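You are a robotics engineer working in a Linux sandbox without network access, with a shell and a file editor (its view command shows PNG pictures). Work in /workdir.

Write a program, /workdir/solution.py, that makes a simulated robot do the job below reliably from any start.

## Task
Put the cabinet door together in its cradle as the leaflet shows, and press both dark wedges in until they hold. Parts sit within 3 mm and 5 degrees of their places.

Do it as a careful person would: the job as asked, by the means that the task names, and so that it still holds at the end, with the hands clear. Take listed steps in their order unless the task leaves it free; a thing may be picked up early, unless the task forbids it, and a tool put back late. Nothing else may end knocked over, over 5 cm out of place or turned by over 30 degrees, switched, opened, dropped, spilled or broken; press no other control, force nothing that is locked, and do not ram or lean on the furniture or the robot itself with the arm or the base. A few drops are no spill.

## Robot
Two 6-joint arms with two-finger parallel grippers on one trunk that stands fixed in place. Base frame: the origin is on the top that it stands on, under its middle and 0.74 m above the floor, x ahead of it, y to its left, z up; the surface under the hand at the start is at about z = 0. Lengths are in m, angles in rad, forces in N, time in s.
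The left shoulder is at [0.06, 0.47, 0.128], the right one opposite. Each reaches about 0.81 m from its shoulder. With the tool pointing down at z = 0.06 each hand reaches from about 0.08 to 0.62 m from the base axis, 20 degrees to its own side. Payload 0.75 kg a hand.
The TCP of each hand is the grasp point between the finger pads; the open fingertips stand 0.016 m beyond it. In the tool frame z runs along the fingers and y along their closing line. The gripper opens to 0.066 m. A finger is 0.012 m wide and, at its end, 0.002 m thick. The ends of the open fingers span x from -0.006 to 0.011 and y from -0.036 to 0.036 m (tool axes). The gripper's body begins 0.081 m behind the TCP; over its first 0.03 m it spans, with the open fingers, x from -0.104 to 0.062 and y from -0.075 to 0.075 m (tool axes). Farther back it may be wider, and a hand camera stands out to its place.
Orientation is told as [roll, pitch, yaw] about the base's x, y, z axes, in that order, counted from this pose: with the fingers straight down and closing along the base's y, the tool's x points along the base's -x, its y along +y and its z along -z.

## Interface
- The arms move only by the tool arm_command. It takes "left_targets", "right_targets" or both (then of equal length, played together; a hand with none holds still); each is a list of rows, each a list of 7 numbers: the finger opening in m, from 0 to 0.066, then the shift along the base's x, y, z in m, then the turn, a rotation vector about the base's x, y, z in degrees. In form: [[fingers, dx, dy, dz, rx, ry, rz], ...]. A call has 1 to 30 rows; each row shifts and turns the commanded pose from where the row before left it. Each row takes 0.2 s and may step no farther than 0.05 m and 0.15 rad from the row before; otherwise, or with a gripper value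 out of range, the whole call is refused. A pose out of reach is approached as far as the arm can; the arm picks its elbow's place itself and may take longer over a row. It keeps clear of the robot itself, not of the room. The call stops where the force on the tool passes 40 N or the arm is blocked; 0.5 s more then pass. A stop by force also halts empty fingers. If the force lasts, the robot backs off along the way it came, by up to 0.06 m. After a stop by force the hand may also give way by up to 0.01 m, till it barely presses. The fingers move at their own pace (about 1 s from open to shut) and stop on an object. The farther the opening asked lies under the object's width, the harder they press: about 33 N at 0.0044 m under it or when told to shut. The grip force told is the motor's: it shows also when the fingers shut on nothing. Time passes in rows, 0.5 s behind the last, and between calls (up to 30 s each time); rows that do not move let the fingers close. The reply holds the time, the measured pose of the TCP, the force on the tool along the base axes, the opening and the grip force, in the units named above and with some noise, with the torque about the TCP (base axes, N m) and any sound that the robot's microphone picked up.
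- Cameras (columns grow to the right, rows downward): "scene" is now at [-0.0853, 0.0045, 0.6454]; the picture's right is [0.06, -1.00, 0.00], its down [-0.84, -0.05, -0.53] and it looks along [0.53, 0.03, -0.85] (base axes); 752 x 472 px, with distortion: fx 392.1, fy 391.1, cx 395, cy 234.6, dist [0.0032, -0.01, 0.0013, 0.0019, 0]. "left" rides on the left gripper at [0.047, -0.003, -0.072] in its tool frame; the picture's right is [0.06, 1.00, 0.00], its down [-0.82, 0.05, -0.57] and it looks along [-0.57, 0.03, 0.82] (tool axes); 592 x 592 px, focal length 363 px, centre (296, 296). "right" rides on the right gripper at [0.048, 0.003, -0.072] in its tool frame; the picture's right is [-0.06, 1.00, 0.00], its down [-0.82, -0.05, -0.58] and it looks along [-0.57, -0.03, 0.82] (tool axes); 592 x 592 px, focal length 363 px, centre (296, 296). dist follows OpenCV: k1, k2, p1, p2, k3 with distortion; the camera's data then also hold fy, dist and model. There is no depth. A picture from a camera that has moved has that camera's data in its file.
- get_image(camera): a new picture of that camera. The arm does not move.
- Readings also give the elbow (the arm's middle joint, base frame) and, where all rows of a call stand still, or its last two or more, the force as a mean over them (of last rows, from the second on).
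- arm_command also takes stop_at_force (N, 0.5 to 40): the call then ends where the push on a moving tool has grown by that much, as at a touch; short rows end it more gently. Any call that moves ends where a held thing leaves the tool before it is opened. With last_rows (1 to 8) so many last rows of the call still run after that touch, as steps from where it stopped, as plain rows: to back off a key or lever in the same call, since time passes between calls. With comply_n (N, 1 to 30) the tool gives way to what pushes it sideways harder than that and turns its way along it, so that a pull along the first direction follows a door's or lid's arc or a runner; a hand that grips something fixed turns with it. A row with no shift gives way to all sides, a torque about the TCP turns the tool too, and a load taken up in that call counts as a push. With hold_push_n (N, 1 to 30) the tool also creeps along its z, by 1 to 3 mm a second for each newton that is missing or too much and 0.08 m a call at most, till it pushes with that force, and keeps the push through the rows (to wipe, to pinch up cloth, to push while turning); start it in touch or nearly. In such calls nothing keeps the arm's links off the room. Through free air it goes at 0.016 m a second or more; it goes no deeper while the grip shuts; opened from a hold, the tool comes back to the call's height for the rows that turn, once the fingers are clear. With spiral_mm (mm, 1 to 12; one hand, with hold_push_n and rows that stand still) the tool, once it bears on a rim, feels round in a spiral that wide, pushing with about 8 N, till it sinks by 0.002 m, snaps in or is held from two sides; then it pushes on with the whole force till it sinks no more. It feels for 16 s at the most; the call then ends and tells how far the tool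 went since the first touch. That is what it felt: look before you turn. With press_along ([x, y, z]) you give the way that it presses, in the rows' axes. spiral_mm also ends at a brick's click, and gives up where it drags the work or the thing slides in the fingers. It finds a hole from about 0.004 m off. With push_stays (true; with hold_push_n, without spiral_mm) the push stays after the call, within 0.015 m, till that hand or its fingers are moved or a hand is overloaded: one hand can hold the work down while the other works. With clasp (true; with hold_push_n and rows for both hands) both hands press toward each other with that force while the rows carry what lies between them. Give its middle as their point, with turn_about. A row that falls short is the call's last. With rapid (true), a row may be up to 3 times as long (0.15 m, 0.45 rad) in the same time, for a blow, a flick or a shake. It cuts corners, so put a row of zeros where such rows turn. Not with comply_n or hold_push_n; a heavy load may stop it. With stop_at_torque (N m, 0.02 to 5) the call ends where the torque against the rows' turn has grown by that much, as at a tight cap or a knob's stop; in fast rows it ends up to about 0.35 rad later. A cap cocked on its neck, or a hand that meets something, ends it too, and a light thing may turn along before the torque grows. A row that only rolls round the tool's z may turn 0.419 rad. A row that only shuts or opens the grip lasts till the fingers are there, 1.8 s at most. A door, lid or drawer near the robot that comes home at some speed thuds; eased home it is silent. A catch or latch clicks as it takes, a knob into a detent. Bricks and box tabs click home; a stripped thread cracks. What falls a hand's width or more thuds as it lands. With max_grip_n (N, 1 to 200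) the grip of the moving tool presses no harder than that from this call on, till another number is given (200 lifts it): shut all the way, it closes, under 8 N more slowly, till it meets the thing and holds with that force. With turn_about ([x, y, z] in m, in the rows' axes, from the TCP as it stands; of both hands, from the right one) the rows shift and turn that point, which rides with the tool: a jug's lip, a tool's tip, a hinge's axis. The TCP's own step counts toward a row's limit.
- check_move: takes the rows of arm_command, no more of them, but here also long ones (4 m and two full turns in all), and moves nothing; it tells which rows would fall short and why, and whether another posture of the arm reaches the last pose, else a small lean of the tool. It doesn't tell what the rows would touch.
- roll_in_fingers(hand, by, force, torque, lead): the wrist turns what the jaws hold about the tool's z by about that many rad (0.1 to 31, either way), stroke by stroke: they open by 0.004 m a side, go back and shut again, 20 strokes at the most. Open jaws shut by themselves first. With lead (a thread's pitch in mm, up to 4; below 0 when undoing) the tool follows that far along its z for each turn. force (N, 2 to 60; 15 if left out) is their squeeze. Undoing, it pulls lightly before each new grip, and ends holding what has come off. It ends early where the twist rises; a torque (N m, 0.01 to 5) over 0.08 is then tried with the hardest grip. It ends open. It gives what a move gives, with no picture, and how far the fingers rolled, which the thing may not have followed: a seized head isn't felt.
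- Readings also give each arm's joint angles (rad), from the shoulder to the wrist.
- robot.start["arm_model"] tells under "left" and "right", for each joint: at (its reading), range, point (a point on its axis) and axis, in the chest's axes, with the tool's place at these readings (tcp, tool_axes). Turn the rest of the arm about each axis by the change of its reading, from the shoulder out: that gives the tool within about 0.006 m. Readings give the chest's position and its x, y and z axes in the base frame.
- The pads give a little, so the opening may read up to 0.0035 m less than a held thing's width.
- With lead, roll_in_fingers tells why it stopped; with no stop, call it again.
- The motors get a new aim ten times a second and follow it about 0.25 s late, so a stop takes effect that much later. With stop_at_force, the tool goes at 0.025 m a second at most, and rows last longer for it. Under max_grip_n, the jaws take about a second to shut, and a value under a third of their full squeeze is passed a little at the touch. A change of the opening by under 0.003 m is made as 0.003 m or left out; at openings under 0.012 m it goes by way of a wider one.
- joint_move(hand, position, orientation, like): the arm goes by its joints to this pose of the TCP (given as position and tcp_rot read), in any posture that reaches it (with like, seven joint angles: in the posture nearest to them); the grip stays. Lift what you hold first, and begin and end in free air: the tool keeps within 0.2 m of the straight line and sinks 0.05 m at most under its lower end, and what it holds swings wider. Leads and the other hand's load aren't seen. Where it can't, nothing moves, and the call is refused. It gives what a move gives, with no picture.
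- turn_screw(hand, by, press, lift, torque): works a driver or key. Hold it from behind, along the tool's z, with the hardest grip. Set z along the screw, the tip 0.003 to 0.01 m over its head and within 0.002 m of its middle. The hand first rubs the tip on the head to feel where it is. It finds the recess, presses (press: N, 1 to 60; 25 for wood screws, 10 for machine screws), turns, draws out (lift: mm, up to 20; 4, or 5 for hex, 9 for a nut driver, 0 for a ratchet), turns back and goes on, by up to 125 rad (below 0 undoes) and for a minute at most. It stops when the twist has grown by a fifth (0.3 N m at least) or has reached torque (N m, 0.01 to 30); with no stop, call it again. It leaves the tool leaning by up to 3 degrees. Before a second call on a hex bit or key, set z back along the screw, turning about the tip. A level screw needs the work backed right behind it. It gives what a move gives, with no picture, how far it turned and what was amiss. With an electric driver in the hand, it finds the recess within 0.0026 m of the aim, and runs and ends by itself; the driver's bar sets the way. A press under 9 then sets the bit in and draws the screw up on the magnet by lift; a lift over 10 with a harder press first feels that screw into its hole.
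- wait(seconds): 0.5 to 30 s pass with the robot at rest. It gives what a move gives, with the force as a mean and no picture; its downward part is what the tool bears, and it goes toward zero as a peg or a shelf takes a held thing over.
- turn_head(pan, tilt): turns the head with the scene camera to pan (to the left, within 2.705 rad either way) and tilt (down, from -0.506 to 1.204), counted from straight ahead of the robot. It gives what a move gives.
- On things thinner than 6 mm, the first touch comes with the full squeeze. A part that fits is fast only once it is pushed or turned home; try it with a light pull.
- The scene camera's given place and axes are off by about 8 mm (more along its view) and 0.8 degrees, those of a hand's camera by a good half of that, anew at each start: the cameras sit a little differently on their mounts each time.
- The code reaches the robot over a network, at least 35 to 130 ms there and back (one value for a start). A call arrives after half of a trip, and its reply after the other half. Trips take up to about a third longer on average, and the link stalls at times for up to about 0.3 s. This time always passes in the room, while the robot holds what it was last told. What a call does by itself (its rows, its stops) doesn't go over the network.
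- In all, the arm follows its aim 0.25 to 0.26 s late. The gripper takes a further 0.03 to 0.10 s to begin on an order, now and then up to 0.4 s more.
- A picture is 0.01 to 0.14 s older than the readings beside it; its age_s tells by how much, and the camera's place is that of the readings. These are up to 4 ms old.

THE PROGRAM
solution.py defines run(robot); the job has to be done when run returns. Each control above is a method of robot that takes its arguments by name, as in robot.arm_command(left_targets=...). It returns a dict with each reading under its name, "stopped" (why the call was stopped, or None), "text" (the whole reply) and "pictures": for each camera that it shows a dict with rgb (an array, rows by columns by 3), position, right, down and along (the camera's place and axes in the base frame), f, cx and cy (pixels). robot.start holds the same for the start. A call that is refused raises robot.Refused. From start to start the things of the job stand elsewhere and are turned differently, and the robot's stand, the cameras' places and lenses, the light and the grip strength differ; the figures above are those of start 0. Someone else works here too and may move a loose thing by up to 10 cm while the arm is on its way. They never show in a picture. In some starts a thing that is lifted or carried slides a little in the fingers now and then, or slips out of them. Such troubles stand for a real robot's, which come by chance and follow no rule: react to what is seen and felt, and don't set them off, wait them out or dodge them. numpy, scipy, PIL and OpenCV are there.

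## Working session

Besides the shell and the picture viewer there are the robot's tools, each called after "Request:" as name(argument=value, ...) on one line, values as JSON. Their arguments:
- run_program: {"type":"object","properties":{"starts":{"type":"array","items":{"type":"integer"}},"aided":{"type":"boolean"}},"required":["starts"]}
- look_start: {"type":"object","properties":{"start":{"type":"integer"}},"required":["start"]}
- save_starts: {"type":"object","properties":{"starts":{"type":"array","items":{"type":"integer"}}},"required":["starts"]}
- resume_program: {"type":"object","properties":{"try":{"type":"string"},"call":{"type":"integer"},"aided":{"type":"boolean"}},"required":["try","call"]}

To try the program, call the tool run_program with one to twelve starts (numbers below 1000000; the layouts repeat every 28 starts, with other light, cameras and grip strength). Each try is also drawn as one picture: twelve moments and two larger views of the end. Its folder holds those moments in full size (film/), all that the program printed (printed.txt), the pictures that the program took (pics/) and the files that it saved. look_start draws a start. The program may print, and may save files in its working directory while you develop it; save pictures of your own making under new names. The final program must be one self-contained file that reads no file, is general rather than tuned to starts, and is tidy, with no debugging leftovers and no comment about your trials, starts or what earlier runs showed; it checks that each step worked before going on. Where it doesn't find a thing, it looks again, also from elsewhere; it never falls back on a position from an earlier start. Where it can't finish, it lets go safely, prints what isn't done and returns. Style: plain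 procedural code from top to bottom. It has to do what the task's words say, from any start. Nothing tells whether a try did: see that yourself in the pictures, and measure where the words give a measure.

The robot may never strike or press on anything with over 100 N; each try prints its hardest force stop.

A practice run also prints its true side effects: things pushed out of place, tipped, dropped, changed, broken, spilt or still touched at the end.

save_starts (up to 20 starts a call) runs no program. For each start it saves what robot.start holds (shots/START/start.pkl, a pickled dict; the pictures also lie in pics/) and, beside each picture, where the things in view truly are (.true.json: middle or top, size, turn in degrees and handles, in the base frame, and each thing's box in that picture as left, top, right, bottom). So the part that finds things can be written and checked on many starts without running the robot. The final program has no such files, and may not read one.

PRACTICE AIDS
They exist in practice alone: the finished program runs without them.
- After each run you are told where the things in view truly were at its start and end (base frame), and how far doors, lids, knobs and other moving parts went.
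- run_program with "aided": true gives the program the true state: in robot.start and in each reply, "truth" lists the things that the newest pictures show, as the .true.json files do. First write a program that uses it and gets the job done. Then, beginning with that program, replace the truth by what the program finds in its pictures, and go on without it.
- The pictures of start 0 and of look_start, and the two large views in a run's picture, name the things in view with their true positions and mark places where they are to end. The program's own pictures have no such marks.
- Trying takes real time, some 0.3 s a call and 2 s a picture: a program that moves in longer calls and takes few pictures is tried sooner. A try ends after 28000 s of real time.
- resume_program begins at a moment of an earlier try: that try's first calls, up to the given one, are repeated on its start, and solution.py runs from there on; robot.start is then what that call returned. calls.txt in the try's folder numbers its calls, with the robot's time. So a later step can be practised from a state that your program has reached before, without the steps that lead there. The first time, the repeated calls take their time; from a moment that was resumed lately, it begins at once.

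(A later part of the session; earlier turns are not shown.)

View /workdir/v/m0.png

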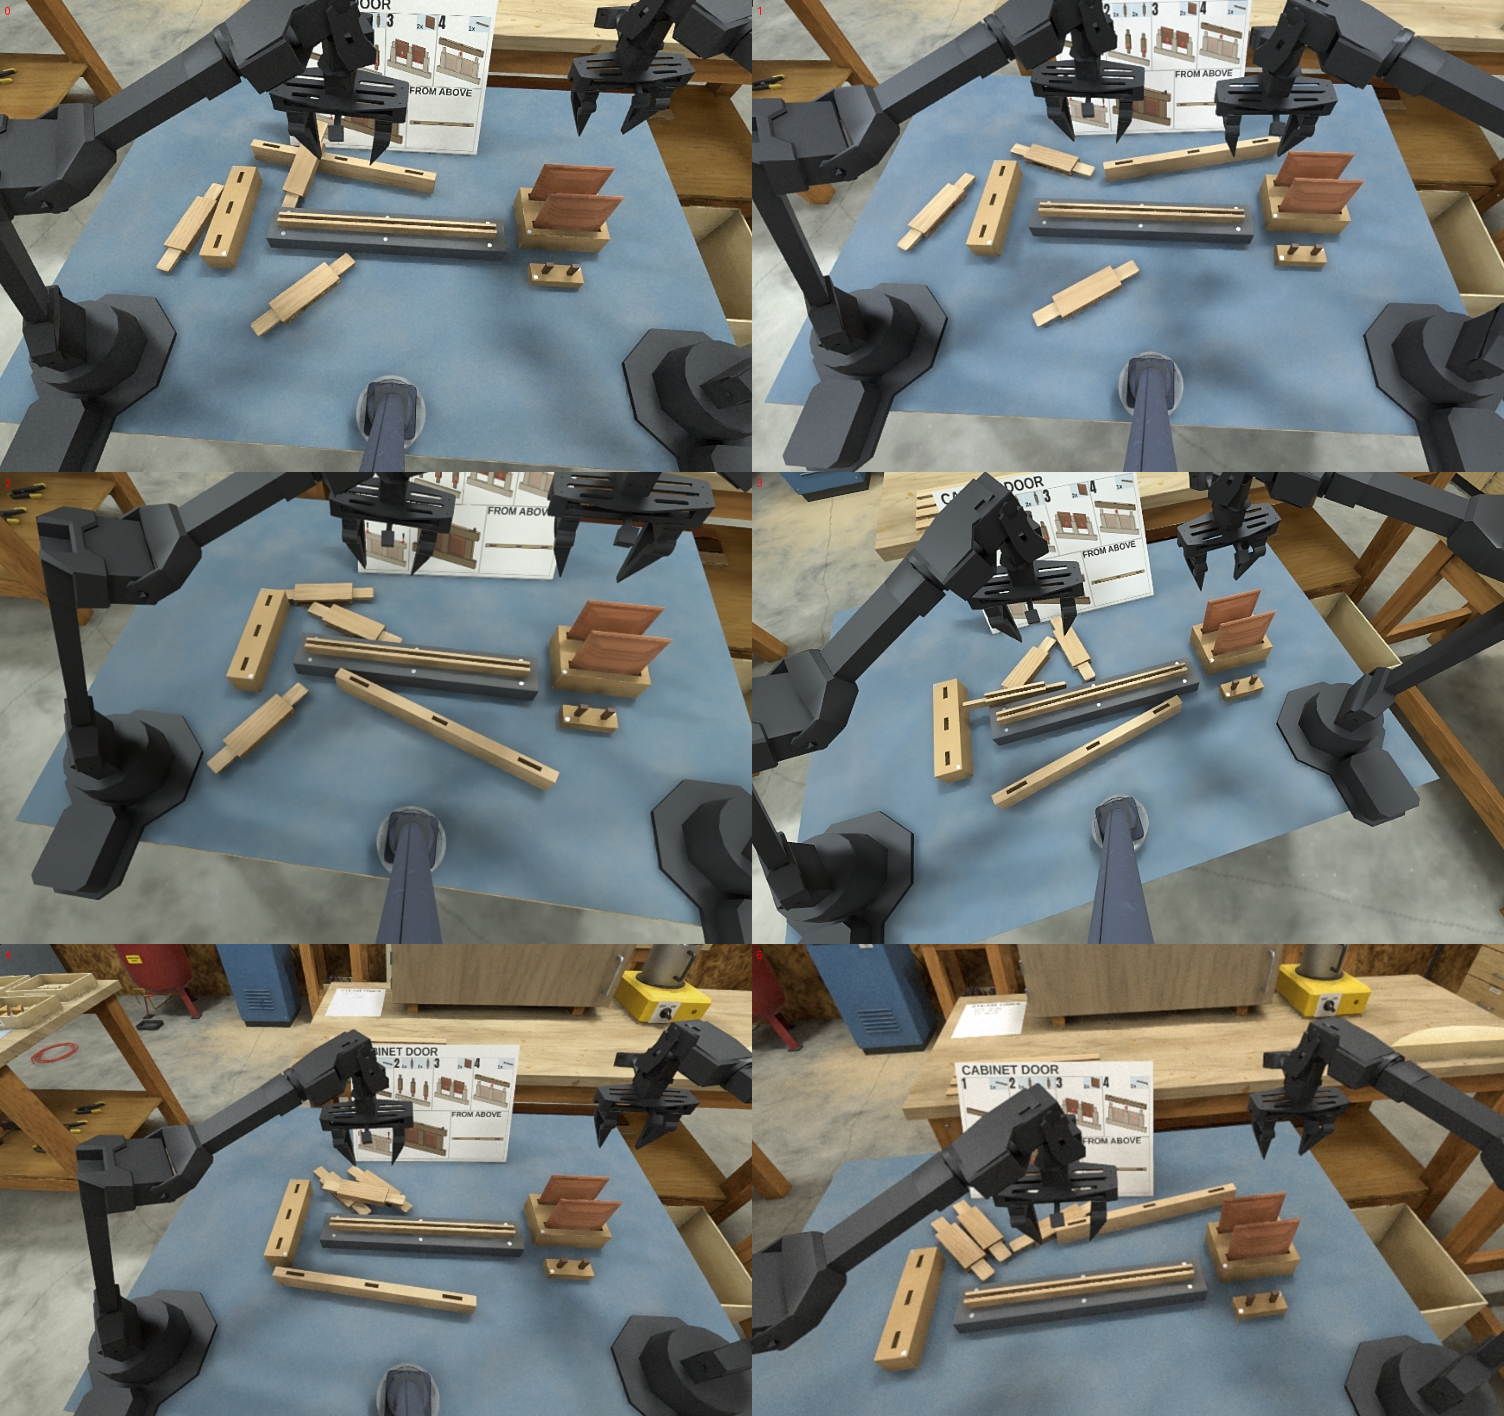

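View /workdir/v/m1.png

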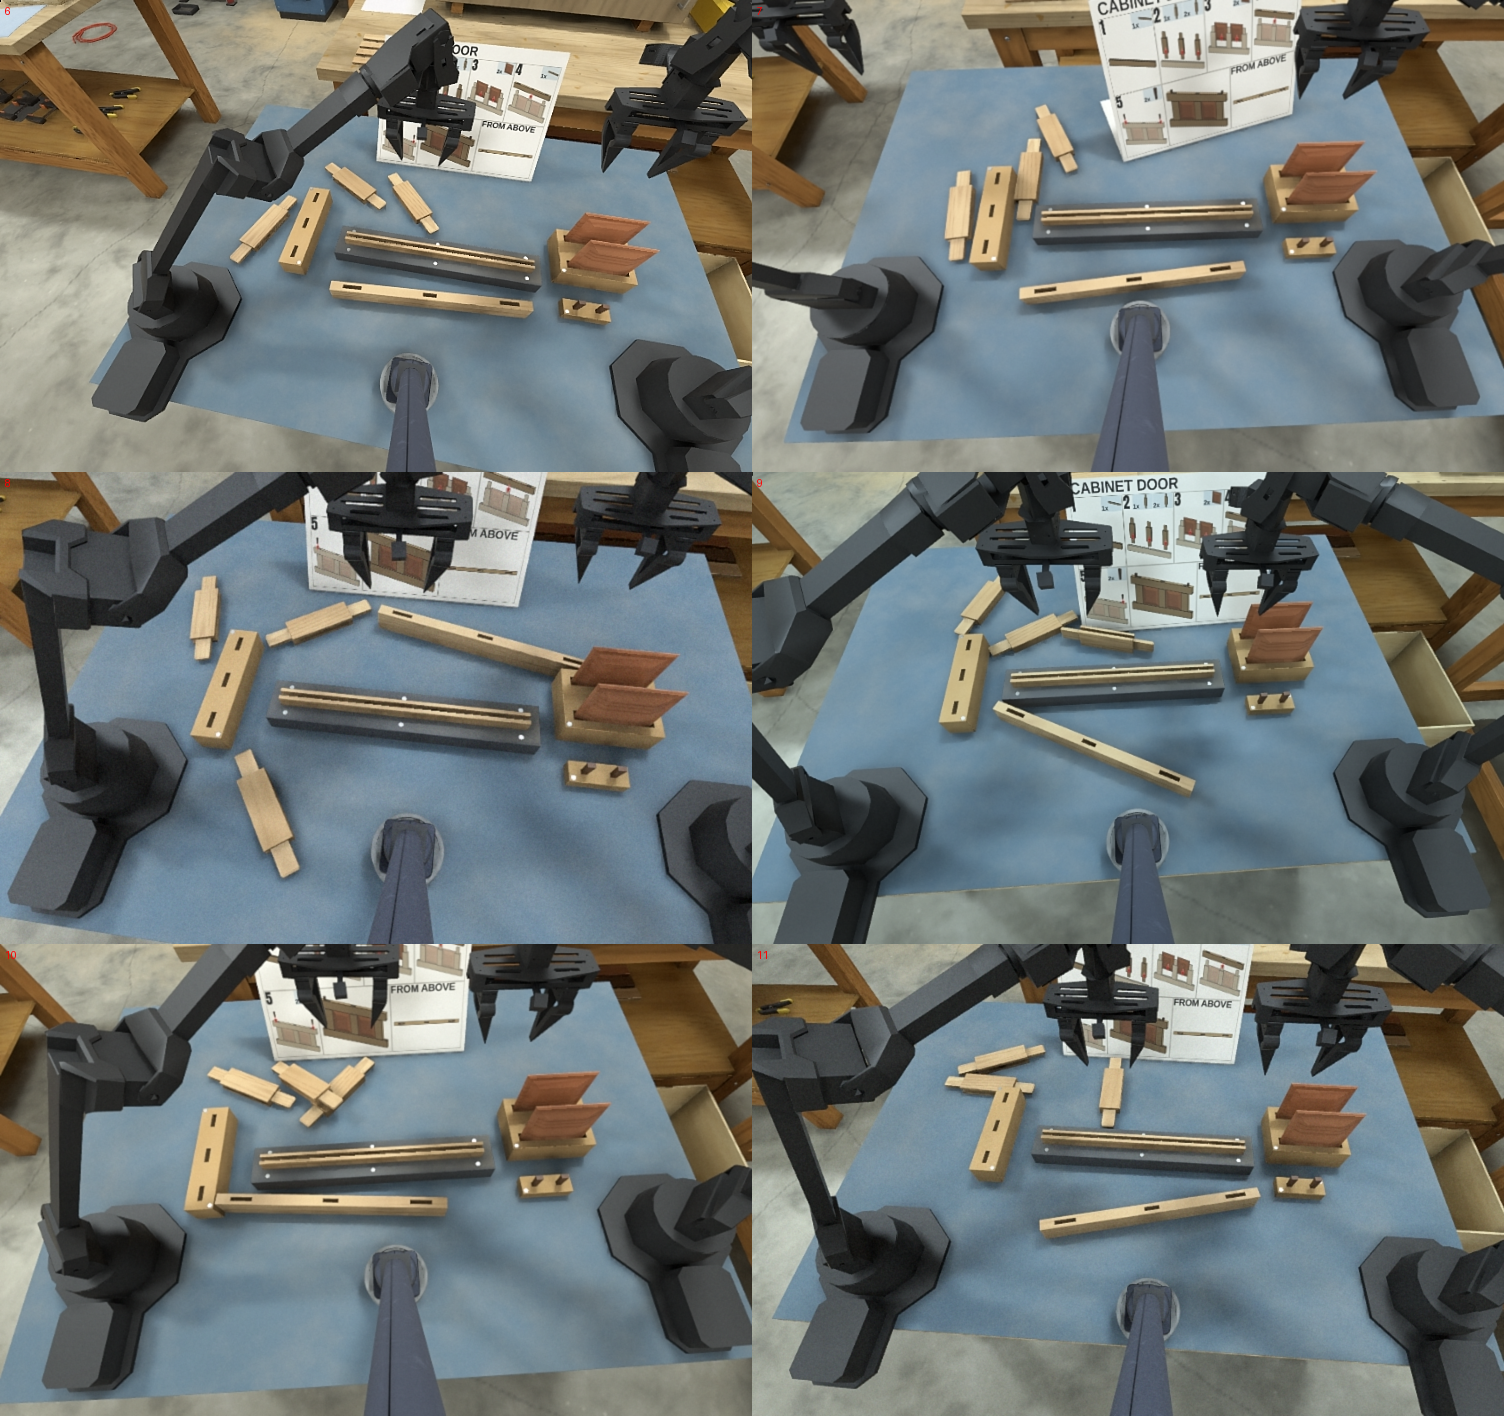

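View /workdir/v/m2.png

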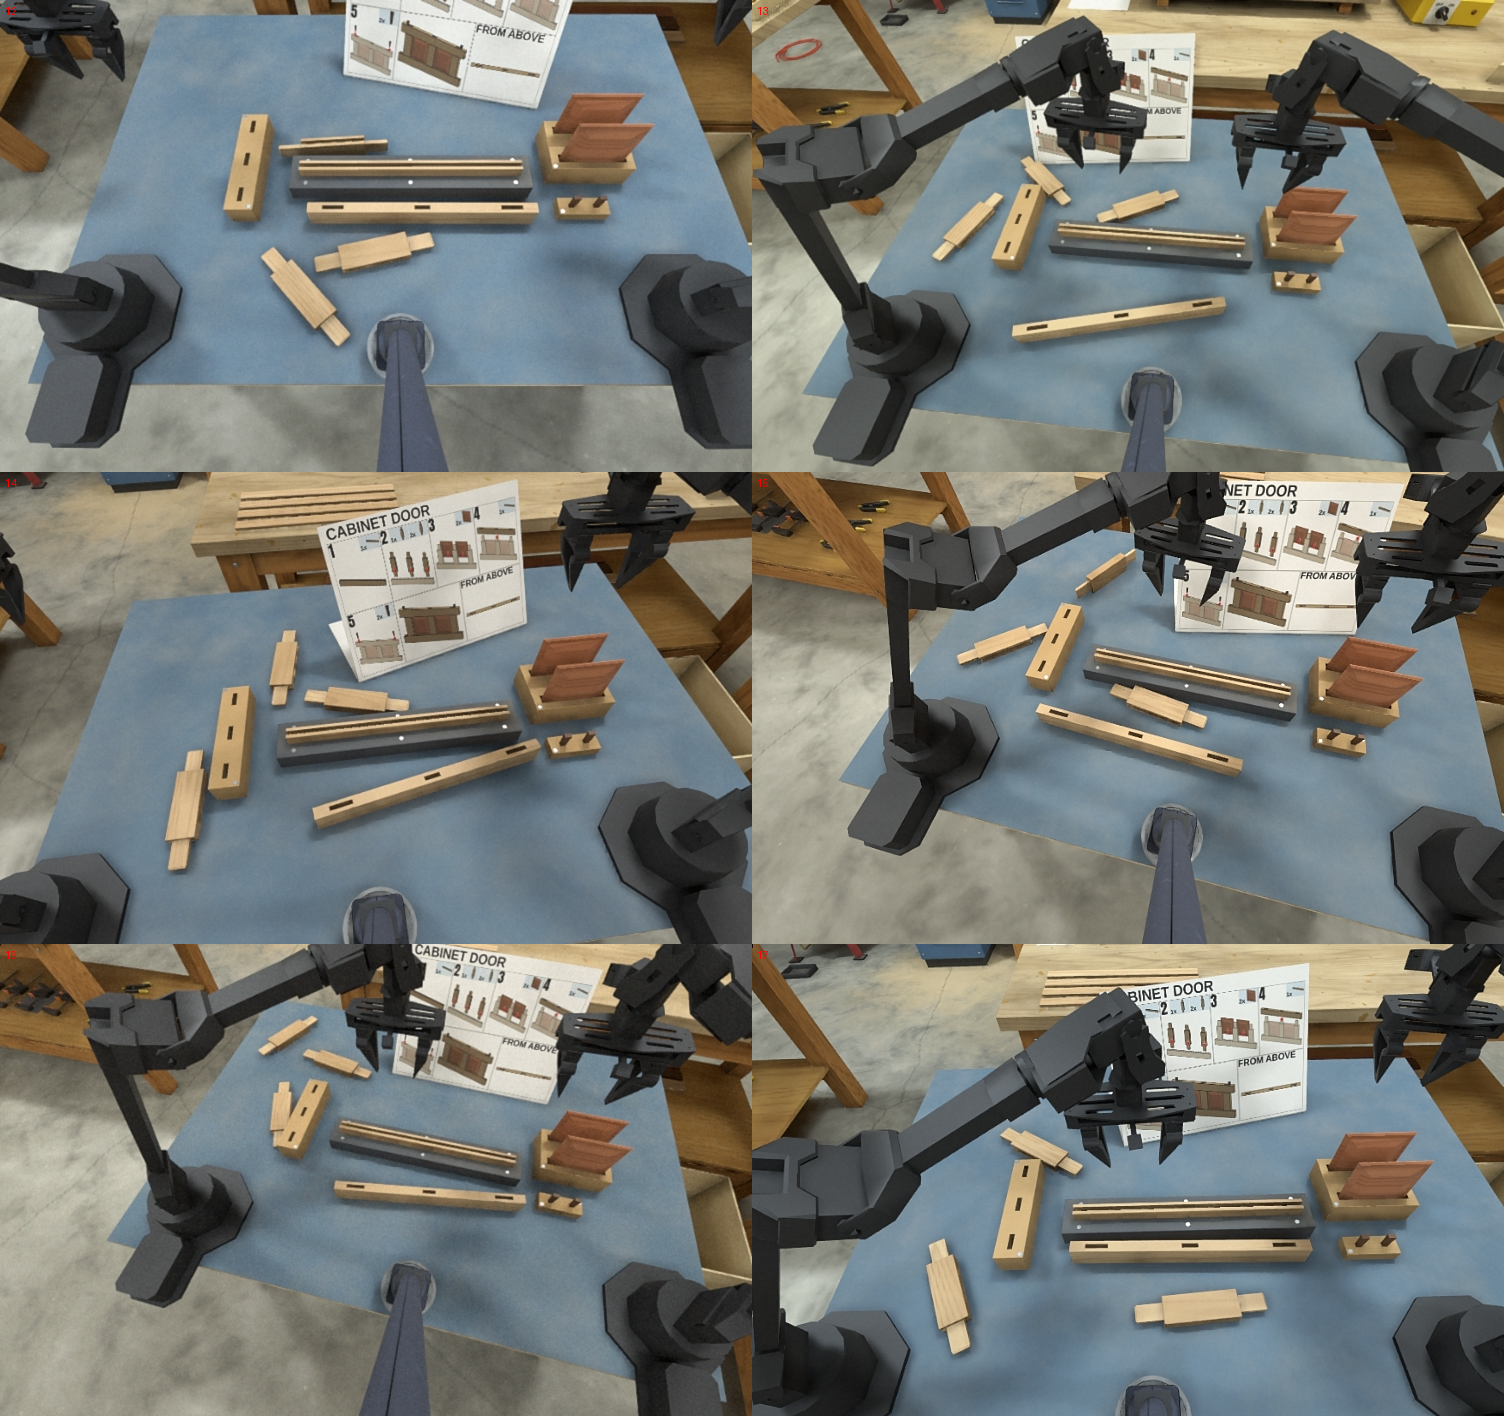

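View /workdir/v/m3.png

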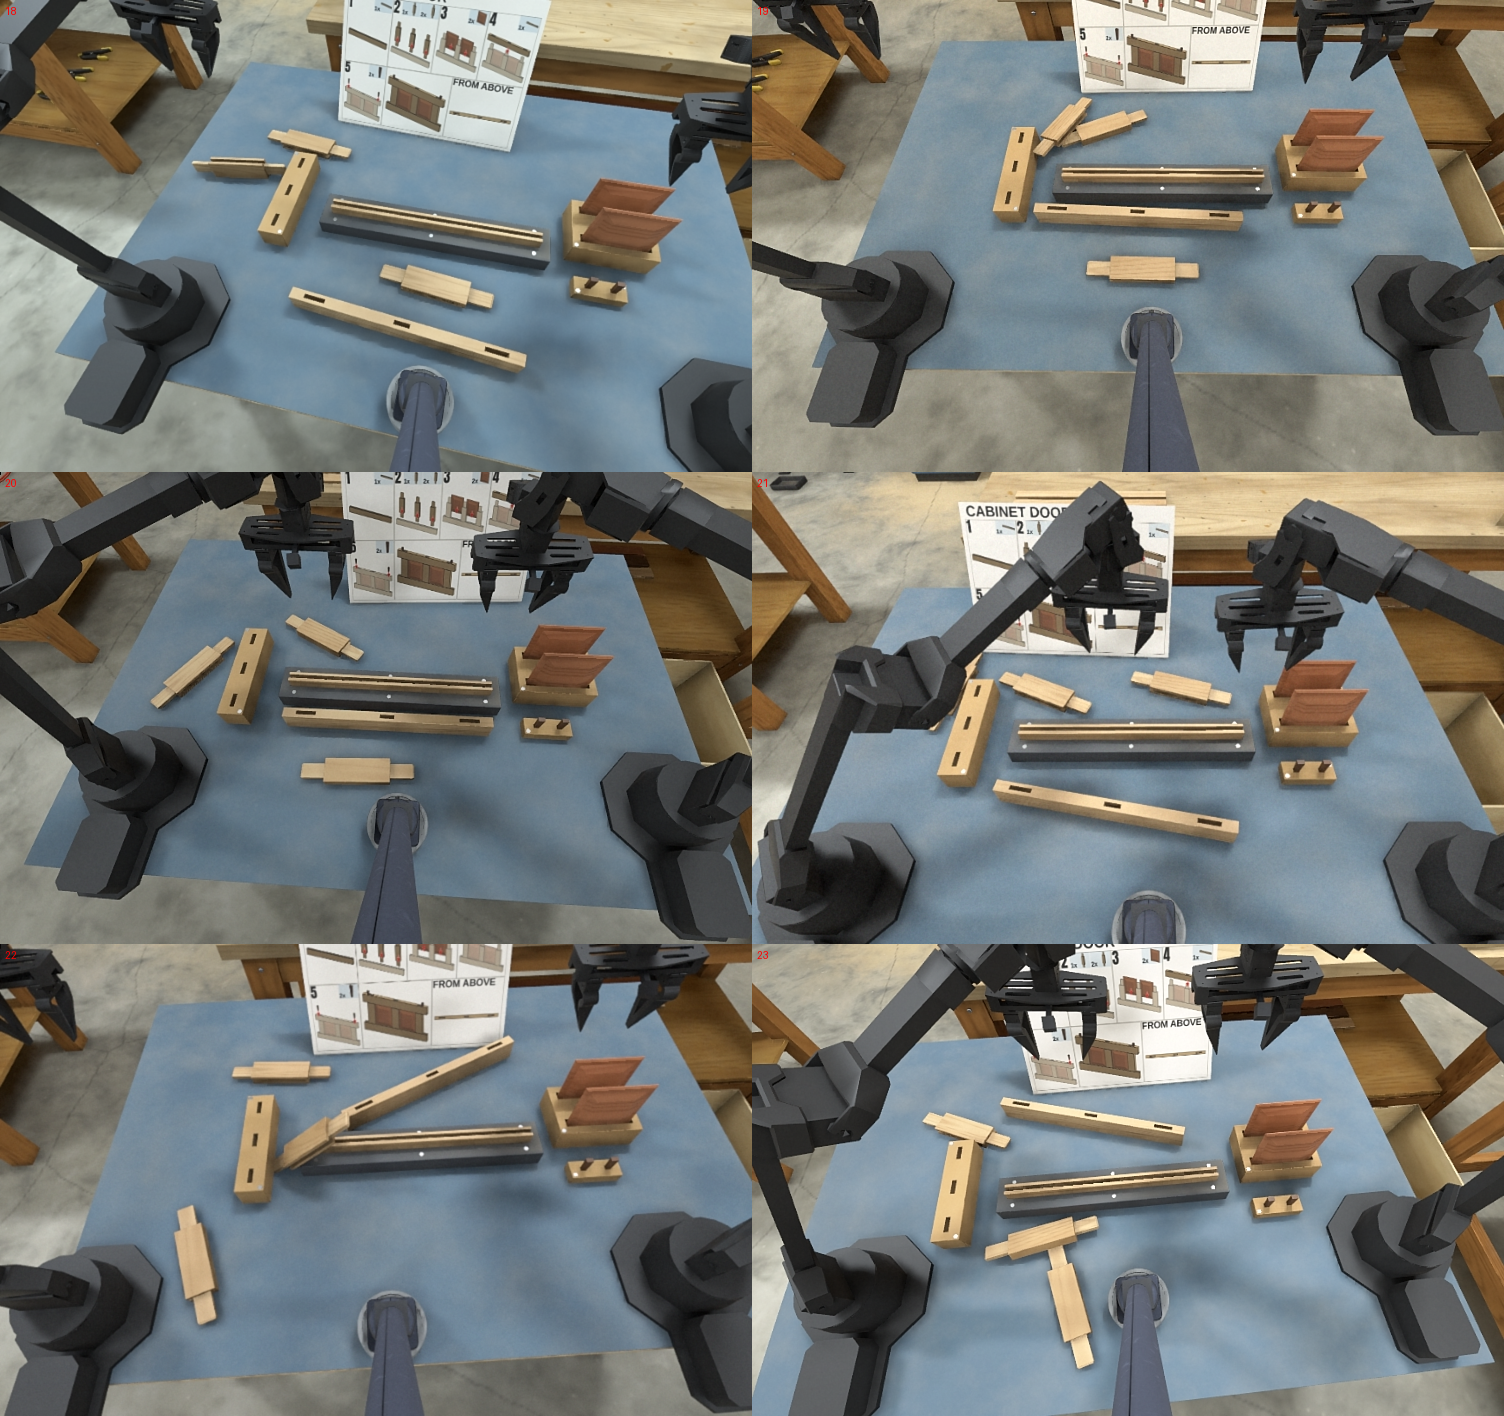

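View /workdir/v/m4.png

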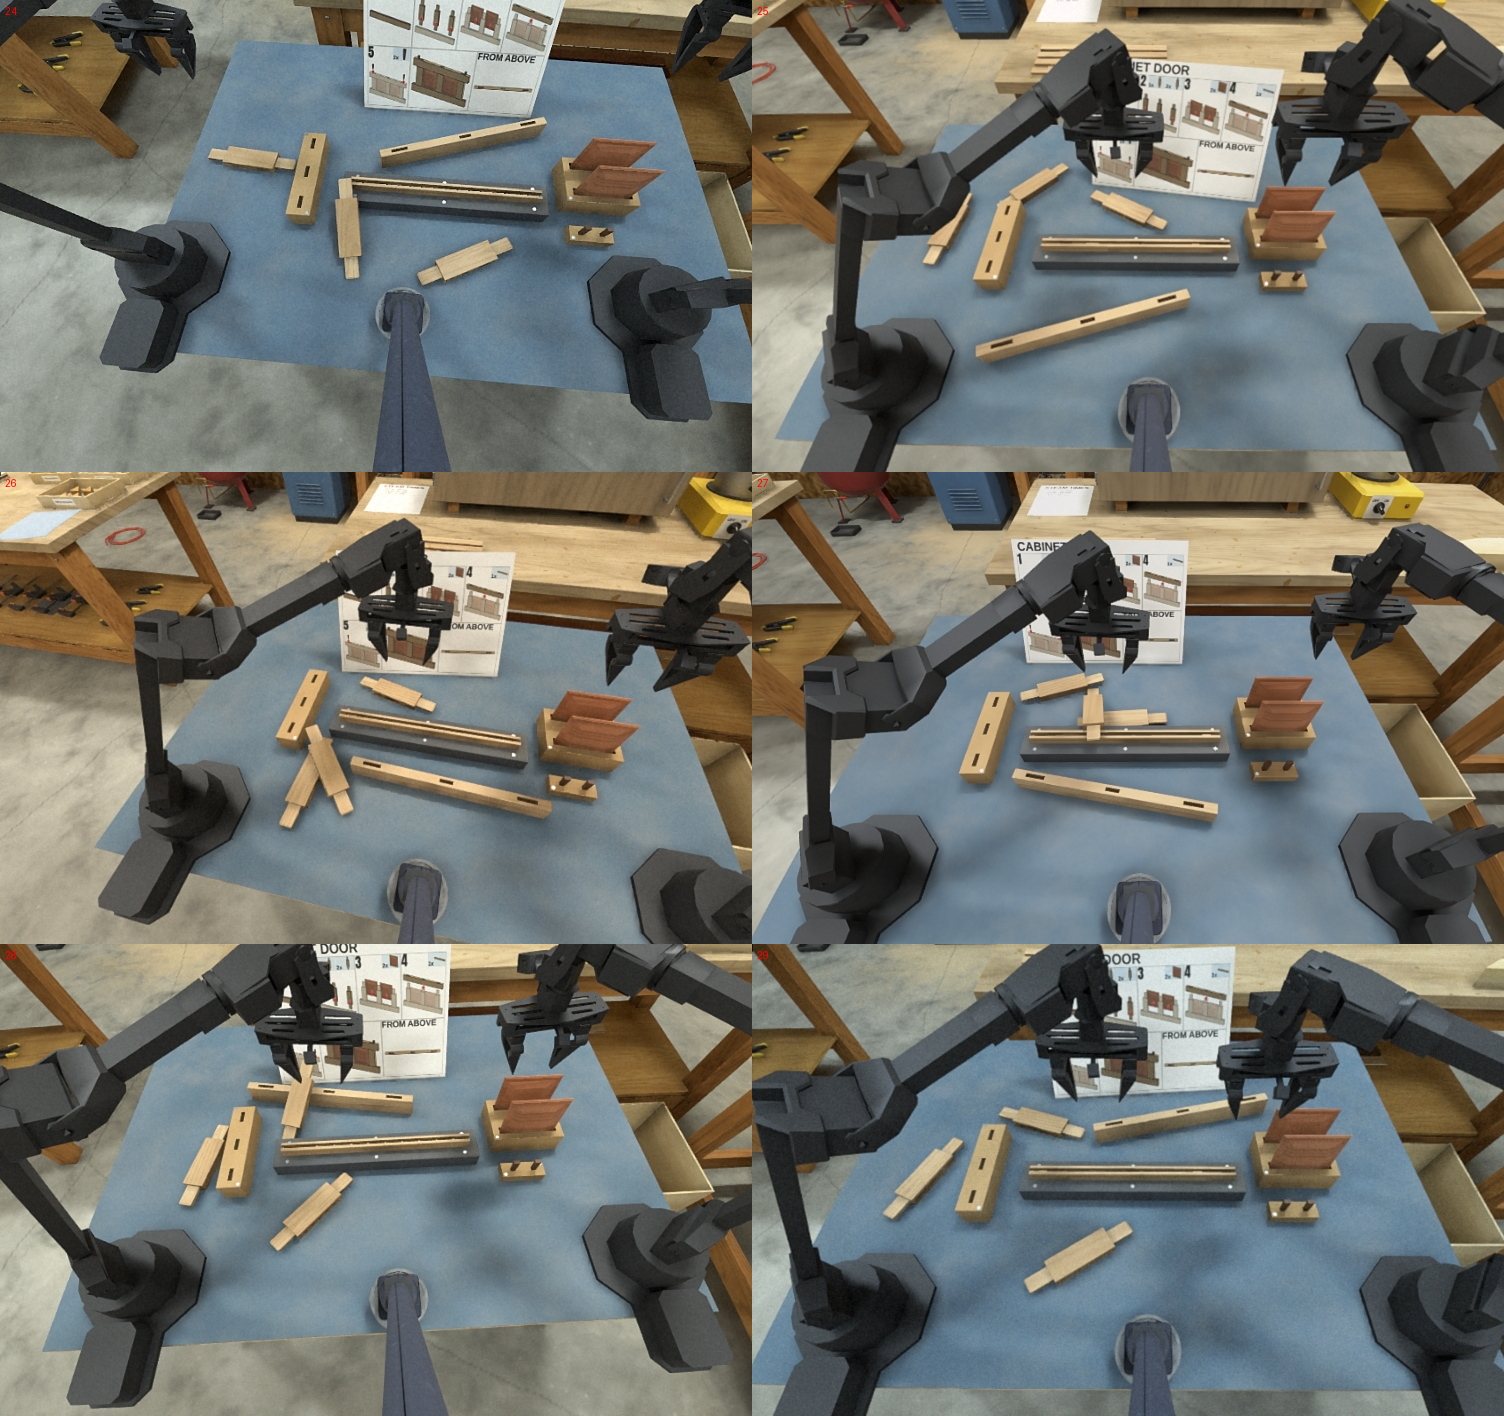

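```bash
cd /workdir; cat > solution.py <<'EOF'
import numpy as np
from scipy.spatial.transform import Rotation as Rot
def run(robot):
    print(robot.start.keys())
    print(robot.start.get('truth'))
    r=robot.turn_head(pan=0.0,tilt=0.75)
    print(r['text'], r.keys(), r['pictures'].keys())
    r=robot.arm_command(left_targets=[[0.066,0,0.03,0.0,0,0,0]]*10,right_targets=[[0.066,0,-0.02,0.0,0,0,0]]*10)
    print(r['text'], r.keys(), r['pictures'].keys())
    r=robot.get_image(camera='scene')
    print(r['text'], r.keys(), r['pictures'].keys())
    r=robot.check_move(left_targets=[[0.066,0,0.0,0.0,0,-60,0]])
    print(r)
    r=robot.joint_move(hand='left',position=[0.40,0.03,0.22],orientation=[0,-0.3,0])
    print(r['text'], r.keys(), r['pictures'].keys())
    r=robot.get_image(camera='left')
    r=robot.joint_move(hand='left',position=[0.42,0.13,0.24],orientation=[0,-0.3,0])
    r=robot.get_image(camera='left')
    r=robot.joint_move(hand='left',position=[0.42,-0.06,0.24],orientation=[0,-0.3,0])
    r=robot.get_image(camera='left')
    print(r['text'], r.keys(), r['pictures'].keys())
    r=robot.wait(seconds=1)
    print(r['text'], r.keys(), r['pictures'].keys())
    print(r.get('truth'))
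    print([a for a in dir(robot) if not a.startswith('_')])
EOF
```

```text
(no output)
```

Request:
run_program(starts=[1], aided=true)

```text
start 1: the program crashed; ended at 8 s after 9 calls; force stops 0; side effects: none; picture: runs/004_start1/film.png
truly, at the start (base frame, m): upper stile middle [0.483, -0.077, 0.023], turned 104.0 degrees; end rail middle [0.159, 0.121, 0.01], turned 34.0 degrees; middle rail middle [0.33, 0.458, 0.01], turned 66.0 degrees; end rail middle [0.477, 0.244, 0.01], turned 161.0 degrees; raised panel middle [0.334, -0.3, 0.074], turned -90.0 degrees; raised panel middle [0.398, -0.3, 0.074], turned -90.0 degrees; dark wedge middle [0.25, -0.258, 0.028], turned -90.0 degrees; dark wedge middle [0.25, -0.302, 0.028], turned -90.0 degrees; lower stile middle [0.315, 0.03, 0.035], turned -90.0 degrees; door leaflet middle [0.675, 0.024, 0.133], turned -85.0 degrees
truly, at the end (base frame, m): upper stile middle [0.483, -0.077, 0.023], turned 104.0 degrees; end rail middle [0.159, 0.121, 0.01], turned 34.0 degrees; middle rail middle [0.33, 0.458, 0.01], turned 66.0 degrees; end rail middle [0.477, 0.244, 0.01], turned 161.0 degrees; raised panel middle [0.334, -0.3, 0.074], turned -90.0 degrees; raised panel middle [0.398, -0.3, 0.074], turned -90.0 degrees; dark wedge middle [0.25, -0.258, 0.028], turned -90.0 degrees; dark wedge middle [0.25, -0.302, 0.028], turned -90.0 degrees; lower stile middle [0.315, 0.03, 0.035], turned -90.0 degrees; door leaflet middle [0.675, 0.024, 0.133], turned -85.0 degrees
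z': [0.0, 0.02]}, {'name': 'raised panel', 'centre': [0.334, -0.3, 0.074], 'size': [0.121, 0.016, 0.136], 'yaw': -90.0, 'tilt': 1, 'foot_top_z': [0.006, 0.142]}, {'name': 'raised panel', 'centre': [0.398, -0.3, 0.074], 'size': [0.121, 0.016, 0.136], 'yaw': -90.0, 'tilt': 1, 'foot_top_z': [0.006, 0.142]}, {'name': 'dark wedge', 'centre': [0.25, -0.258, 0.028], 'size': [0.012, 0.007, 0.048], 'yaw': -90.0, 'tilt': 0, 'foot_top_z': [0.004, 0.052]}, {'name': 'dark wedge', 'centre': [0.25, -0.302, 0.028], 'size': [0.012, 0.007, 0.048], 'yaw': -90.0, 'tilt': 0, 'foot_top_z': [0.004, 0.052]}, {'name': 'lower stile', 'centre': [0.315, 0.03, 0.035], 'size': [0.4, 0.02, 0.045], 'yaw': -90.0, 'tilt': 0, 'foot_top_z': [0.012, 0.057]}], 'pictures': {}}
clock: 6.1
left_position: [0.399, 0.031, 0.2091]
left_tcp_rot: [0.019, -0.279, -0.012]
left_contact_force: [-1.4, 2.0, -0.9]
left_torque: [0.02, 0.06, -0.03]
left_width: 0.066
left_grip_force: 0.2
left_joint angles: [1.0, 0.688, 0.0, 0.616, -0.244, 1.695, 0.942]
left_elbow: [0.188, 0.271, 0.3219]
right_position: [0.3181, -0.3517, 0.2376]
right_tcp_rot: [-0.007, 0.016, 0.005]
right_contact_force: [1.2, 0.6, 0.7]
right_torque: [-0.01, 0.01, -0.04]
right_width: 0.066
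right_grip_force: 0.1
right_joint angles: [0.431, -0.237, 0.0, 1.796, 0.0, 1.602, 0.424]
right_elbow: [0.0491, -0.475, 0.4339]
chest position: [-0.0, -0.0, 0.1281]
chest axes: [[1.0, 0.0, 0.0], [0.0, 1.0, 0.0], [0.0, 0.0, 1.0]]
head pan, tilt: [0.002, 0.75] dict_keys(['stopped', 'text', 'clock', 'left_position', 'left_tcp_rot', 'left_contact_force', 'left_torque', 'left_width', 'left_grip_force', 'left_joint angles', 'left_elbow', 'right_position', 'right_tcp_rot', 'right_contact_force', 'right_torque', 'right_width', 'right_grip_force', 'right_joint angles', 'right_elbow', 'chest position', 'chest axes', 'head pan, tilt', 'truth', 'pictures']) dict_keys([])
Traceback (most recent call last):
  File "solution.py", line 19, in run
    r=robot.joint_move(hand='left',position=[0.42,-0.06,0.24],orientation=[0,-0.3,0])
Refused: it found no way there; nothing moved
```

```bash
cd /workdir; ls runs/004_start1 runs/004_start1/*/; cat runs/004_start1/calls.txt; cut -c1-420 runs/004_start1/printed.txt | grep -v -E "^(right_|chest)" | head -70; cat runs/004_start1/pics/*left.json
```

```text
runs/004_start1:
calls.txt
film
film.png
pics
printed.txt
solution.py

runs/004_start1/film/:
00_0s.png
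01_0s.png
02_0s.png
03_4s.png
04_4s.png
05_4s.png
06_4s.png
07_4s.png
08_4s.png
09_8s.png
10_8s.png
11_8s.png

runs/004_start1/pics/:
000_left.json
000_left.png
000_right.json
000_right.png
000_scene.json
000_scene.png
003_scene.json
003_scene.png
006_left.json
006_left.png
008_left.json
008_left.png
1 1.3 s turn_head
2 3.9 s arm_command
3 3.9 s get_image
4 4.0 s check_move
5 6.1 s joint_move
6 6.2 s get_image
7 7.5 s joint_move
8 7.6 s get_image
dict_keys(['stopped', 'text', 'clock', 'left_position', 'left_tcp_rot', 'left_contact_force', 'left_torque', 'left_width', 'left_grip_force', 'left_joint angles', 'left_elbow', 'right_position', 'right_tcp_rot', 'right_contact_force', 'right_torque', 'right_width', 'right_grip_force', 'right_joint angles', 'right_elbow', 'chest position', 'chest axes', 'head pan, tilt', 'truth', 'pictures', 'arm_model'])
[{'name': 'upper stile', 'centre': [0.483, -0.077, 0.023], 'size': [0.4, 0.02, 0.045], 'yaw': 104.0, 'tilt': 0, 'foot_top_z': [0.0, 0.045]}, {'name': 'end rail', 'centre': [0.159, 0.121, 0.01], 'size': [0.045, 0.02, 0.208], 'yaw': 34.0, 'tilt': 90, 'foot_top_z': [0.0, 0.02]}, {'name': 'middle rail', 'centre': [0.33, 0.458, 0.01], 'size': [0.045, 0.02, 0.208], 'yaw': 66.0, 'tilt': 90, 'foot_top_z': [0.0, 0.02]}, {'nam
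clock: 1.3
left_position: [0.3385, 0.1002, 0.2349]
left_tcp_rot: [0.017, 0.013, -0.005]
left_contact_force: [-0.3, 1.2, -0.9]
left_torque: [-0.05, 0.0, -0.03]
left_width: 0.066
left_grip_force: 0.2
left_joint angles: [0.925, 0.401, 0.0, 0.988, 0.0, 1.773, 0.92]
left_elbow: [0.1639, 0.3322, 0.381]
head pan, tilt: [0.002, 0.752] dict_keys(['stopped', 'text', 'clock', 'left_position', 'left_tcp_rot', 'left_contact_force', 'left_torque', 'left_width', 'left_grip_force', 'left_joint angles', 'left_elbow', 'right_position', 'right_tcp_rot', 'right_contact_force', 'right_torque', 'right_width', 'right_grip_force', 'right_joint angles', 'right_elbow', 'chest position', 'chest axes', 'head pan, tilt', 'truth', 'pictur
clock: 3.9
left_position: [0.3396, 0.4002, 0.2392]
left_tcp_rot: [0.002, 0.017, -0.004]
left_contact_force: [2.1, -0.1, 1.4]
left_torque: [0.01, 0.01, 0.01]
left_width: 0.066
left_grip_force: 0.1
left_joint angles: [0.243, -0.222, 0.0, 1.777, 0.002, 1.606, 0.239]
left_elbow: [0.0521, 0.472, 0.4339]
left joints allow a turn about the tool's z of: [3.142, -2.793]
right joints allow a turn about the tool's z of: [2.618, -3.316]
head pan, tilt: [0.002, 0.75] dict_keys(['stopped', 'text', 'clock', 'left_position', 'left_tcp_rot', 'left_contact_force', 'left_torque', 'left_width', 'left_grip_force', 'left_joint angles', 'left_elbow', 'right_position', 'right_tcp_rot', 'right_contact_force', 'right_torque', 'right_width', 'right_grip_force', 'right_joint angles', 'right_elbow', "left joints allow a turn about the tool's z of", "right joints all
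taken dict_keys(['stopped', 'text', 'taken', 'truth', 'pictures']) dict_keys(['scene'])
{'stopped': None, 'text': 'every row is in reach', 'every row is in reach': '', 'truth': [{'name': 'upper stile', 'centre': [0.483, -0.077, 0.023], 'size': [0.4, 0.02, 0.045], 'yaw': 104.0, 'tilt': 0, 'foot_top_z': [0.0, 0.045]}, {'name': 'end rail', 'centre': [0.159, 0.121, 0.01], 'size': [0.045, 0.02, 0.208], 'yaw': 34.0, 'tilt': 90, 'foot_top_z': [0.0, 0.02]}, {'name': 'middle rail', 'centre': [0.33, 0.458, 0.01],
clock: 6.1
left_position: [0.399, 0.031, 0.2091]
left_tcp_rot: [0.019, -0.279, -0.012]
left_contact_force: [-1.4, 2.0, -0.9]
left_torque: [0.02, 0.06, -0.03]
left_width: 0.066
left_grip_force: 0.2
left_joint angles: [1.0, 0.688, 0.0, 0.616, -0.244, 1.695, 0.942]
left_elbow: [0.188, 0.271, 0.3219]
head pan, tilt: [0.002, 0.75] dict_keys(['stopped', 'text', 'clock', 'left_position', 'left_tcp_rot', 'left_contact_force', 'left_torque', 'left_width', 'left_grip_force', 'left_joint angles', 'left_elbow', 'right_position', 'right_tcp_rot', 'right_contact_force', 'right_torque', 'right_width', 'right_grip_force', 'right_joint angles', 'right_elbow', 'chest position', 'chest axes', 'head pan, tilt', 'truth', 'picture
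Traceback (most recent call last):
  File "solution.py", line 19, in run
    r=robot.joint_move(hand='left',position=[0.42,-0.06,0.24],orientation=[0,-0.3,0])
Refused: it found no way there; nothing moved
{"position": [0.2916, 0.0975, 0.3064], "right": [-0.0524, 0.9985, 0.0169], "down": [0.825, 0.0338, 0.5642], "along": [0.5628, 0.0435, -0.8254], "f": 363.4, "cx": 296.0, "cy": 296.0, "age_s": 0.082}{"position": [0.3335, 0.0286, 0.2642], "right": [-0.05, 0.9988, 0.0004], "down": [0.6264, 0.031, 0.7788], "along": [0.7779, 0.0392, -0.6272], "f": 363.4, "cx": 296.0, "cy": 296.0, "age_s": 0.088}{"position": [0.3552, 0.1237, 0.2784], "right": [-0.0566, 0.9984, 0.0058], "down": [0.6311, 0.0313, 0.775], "along": [0.7736, 0.0476, -0.6319], "f": 363.4, "cx": 296.0, "cy": 296.0, "age_s": 0.07}
```

```bash
cd /workdir; python3 -c "
from PIL import Image
a=Image.open('runs/004_start1/pics/006_left.png').rotate(180).resize((1184,1184),Image.LANCZOS).crop((0,0,1184,760))
b=Image.open('runs/004_start1/pics/008_left.png').rotate(180).resize((1184,1184),Image.LANCZOS).crop((0,0,1184,760))
M=Image.new('RGB',(1184,1520));M.paste(a,(0,0));M.paste(b,(0,760));M.save('v/a.png')
Image.open('runs/004_start1/pics/003_scene.png').crop((250,60,600,280)).resize((1400,880),Image.LANCZOS).save('v/b.png')
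"
```

```text
(no output)
```

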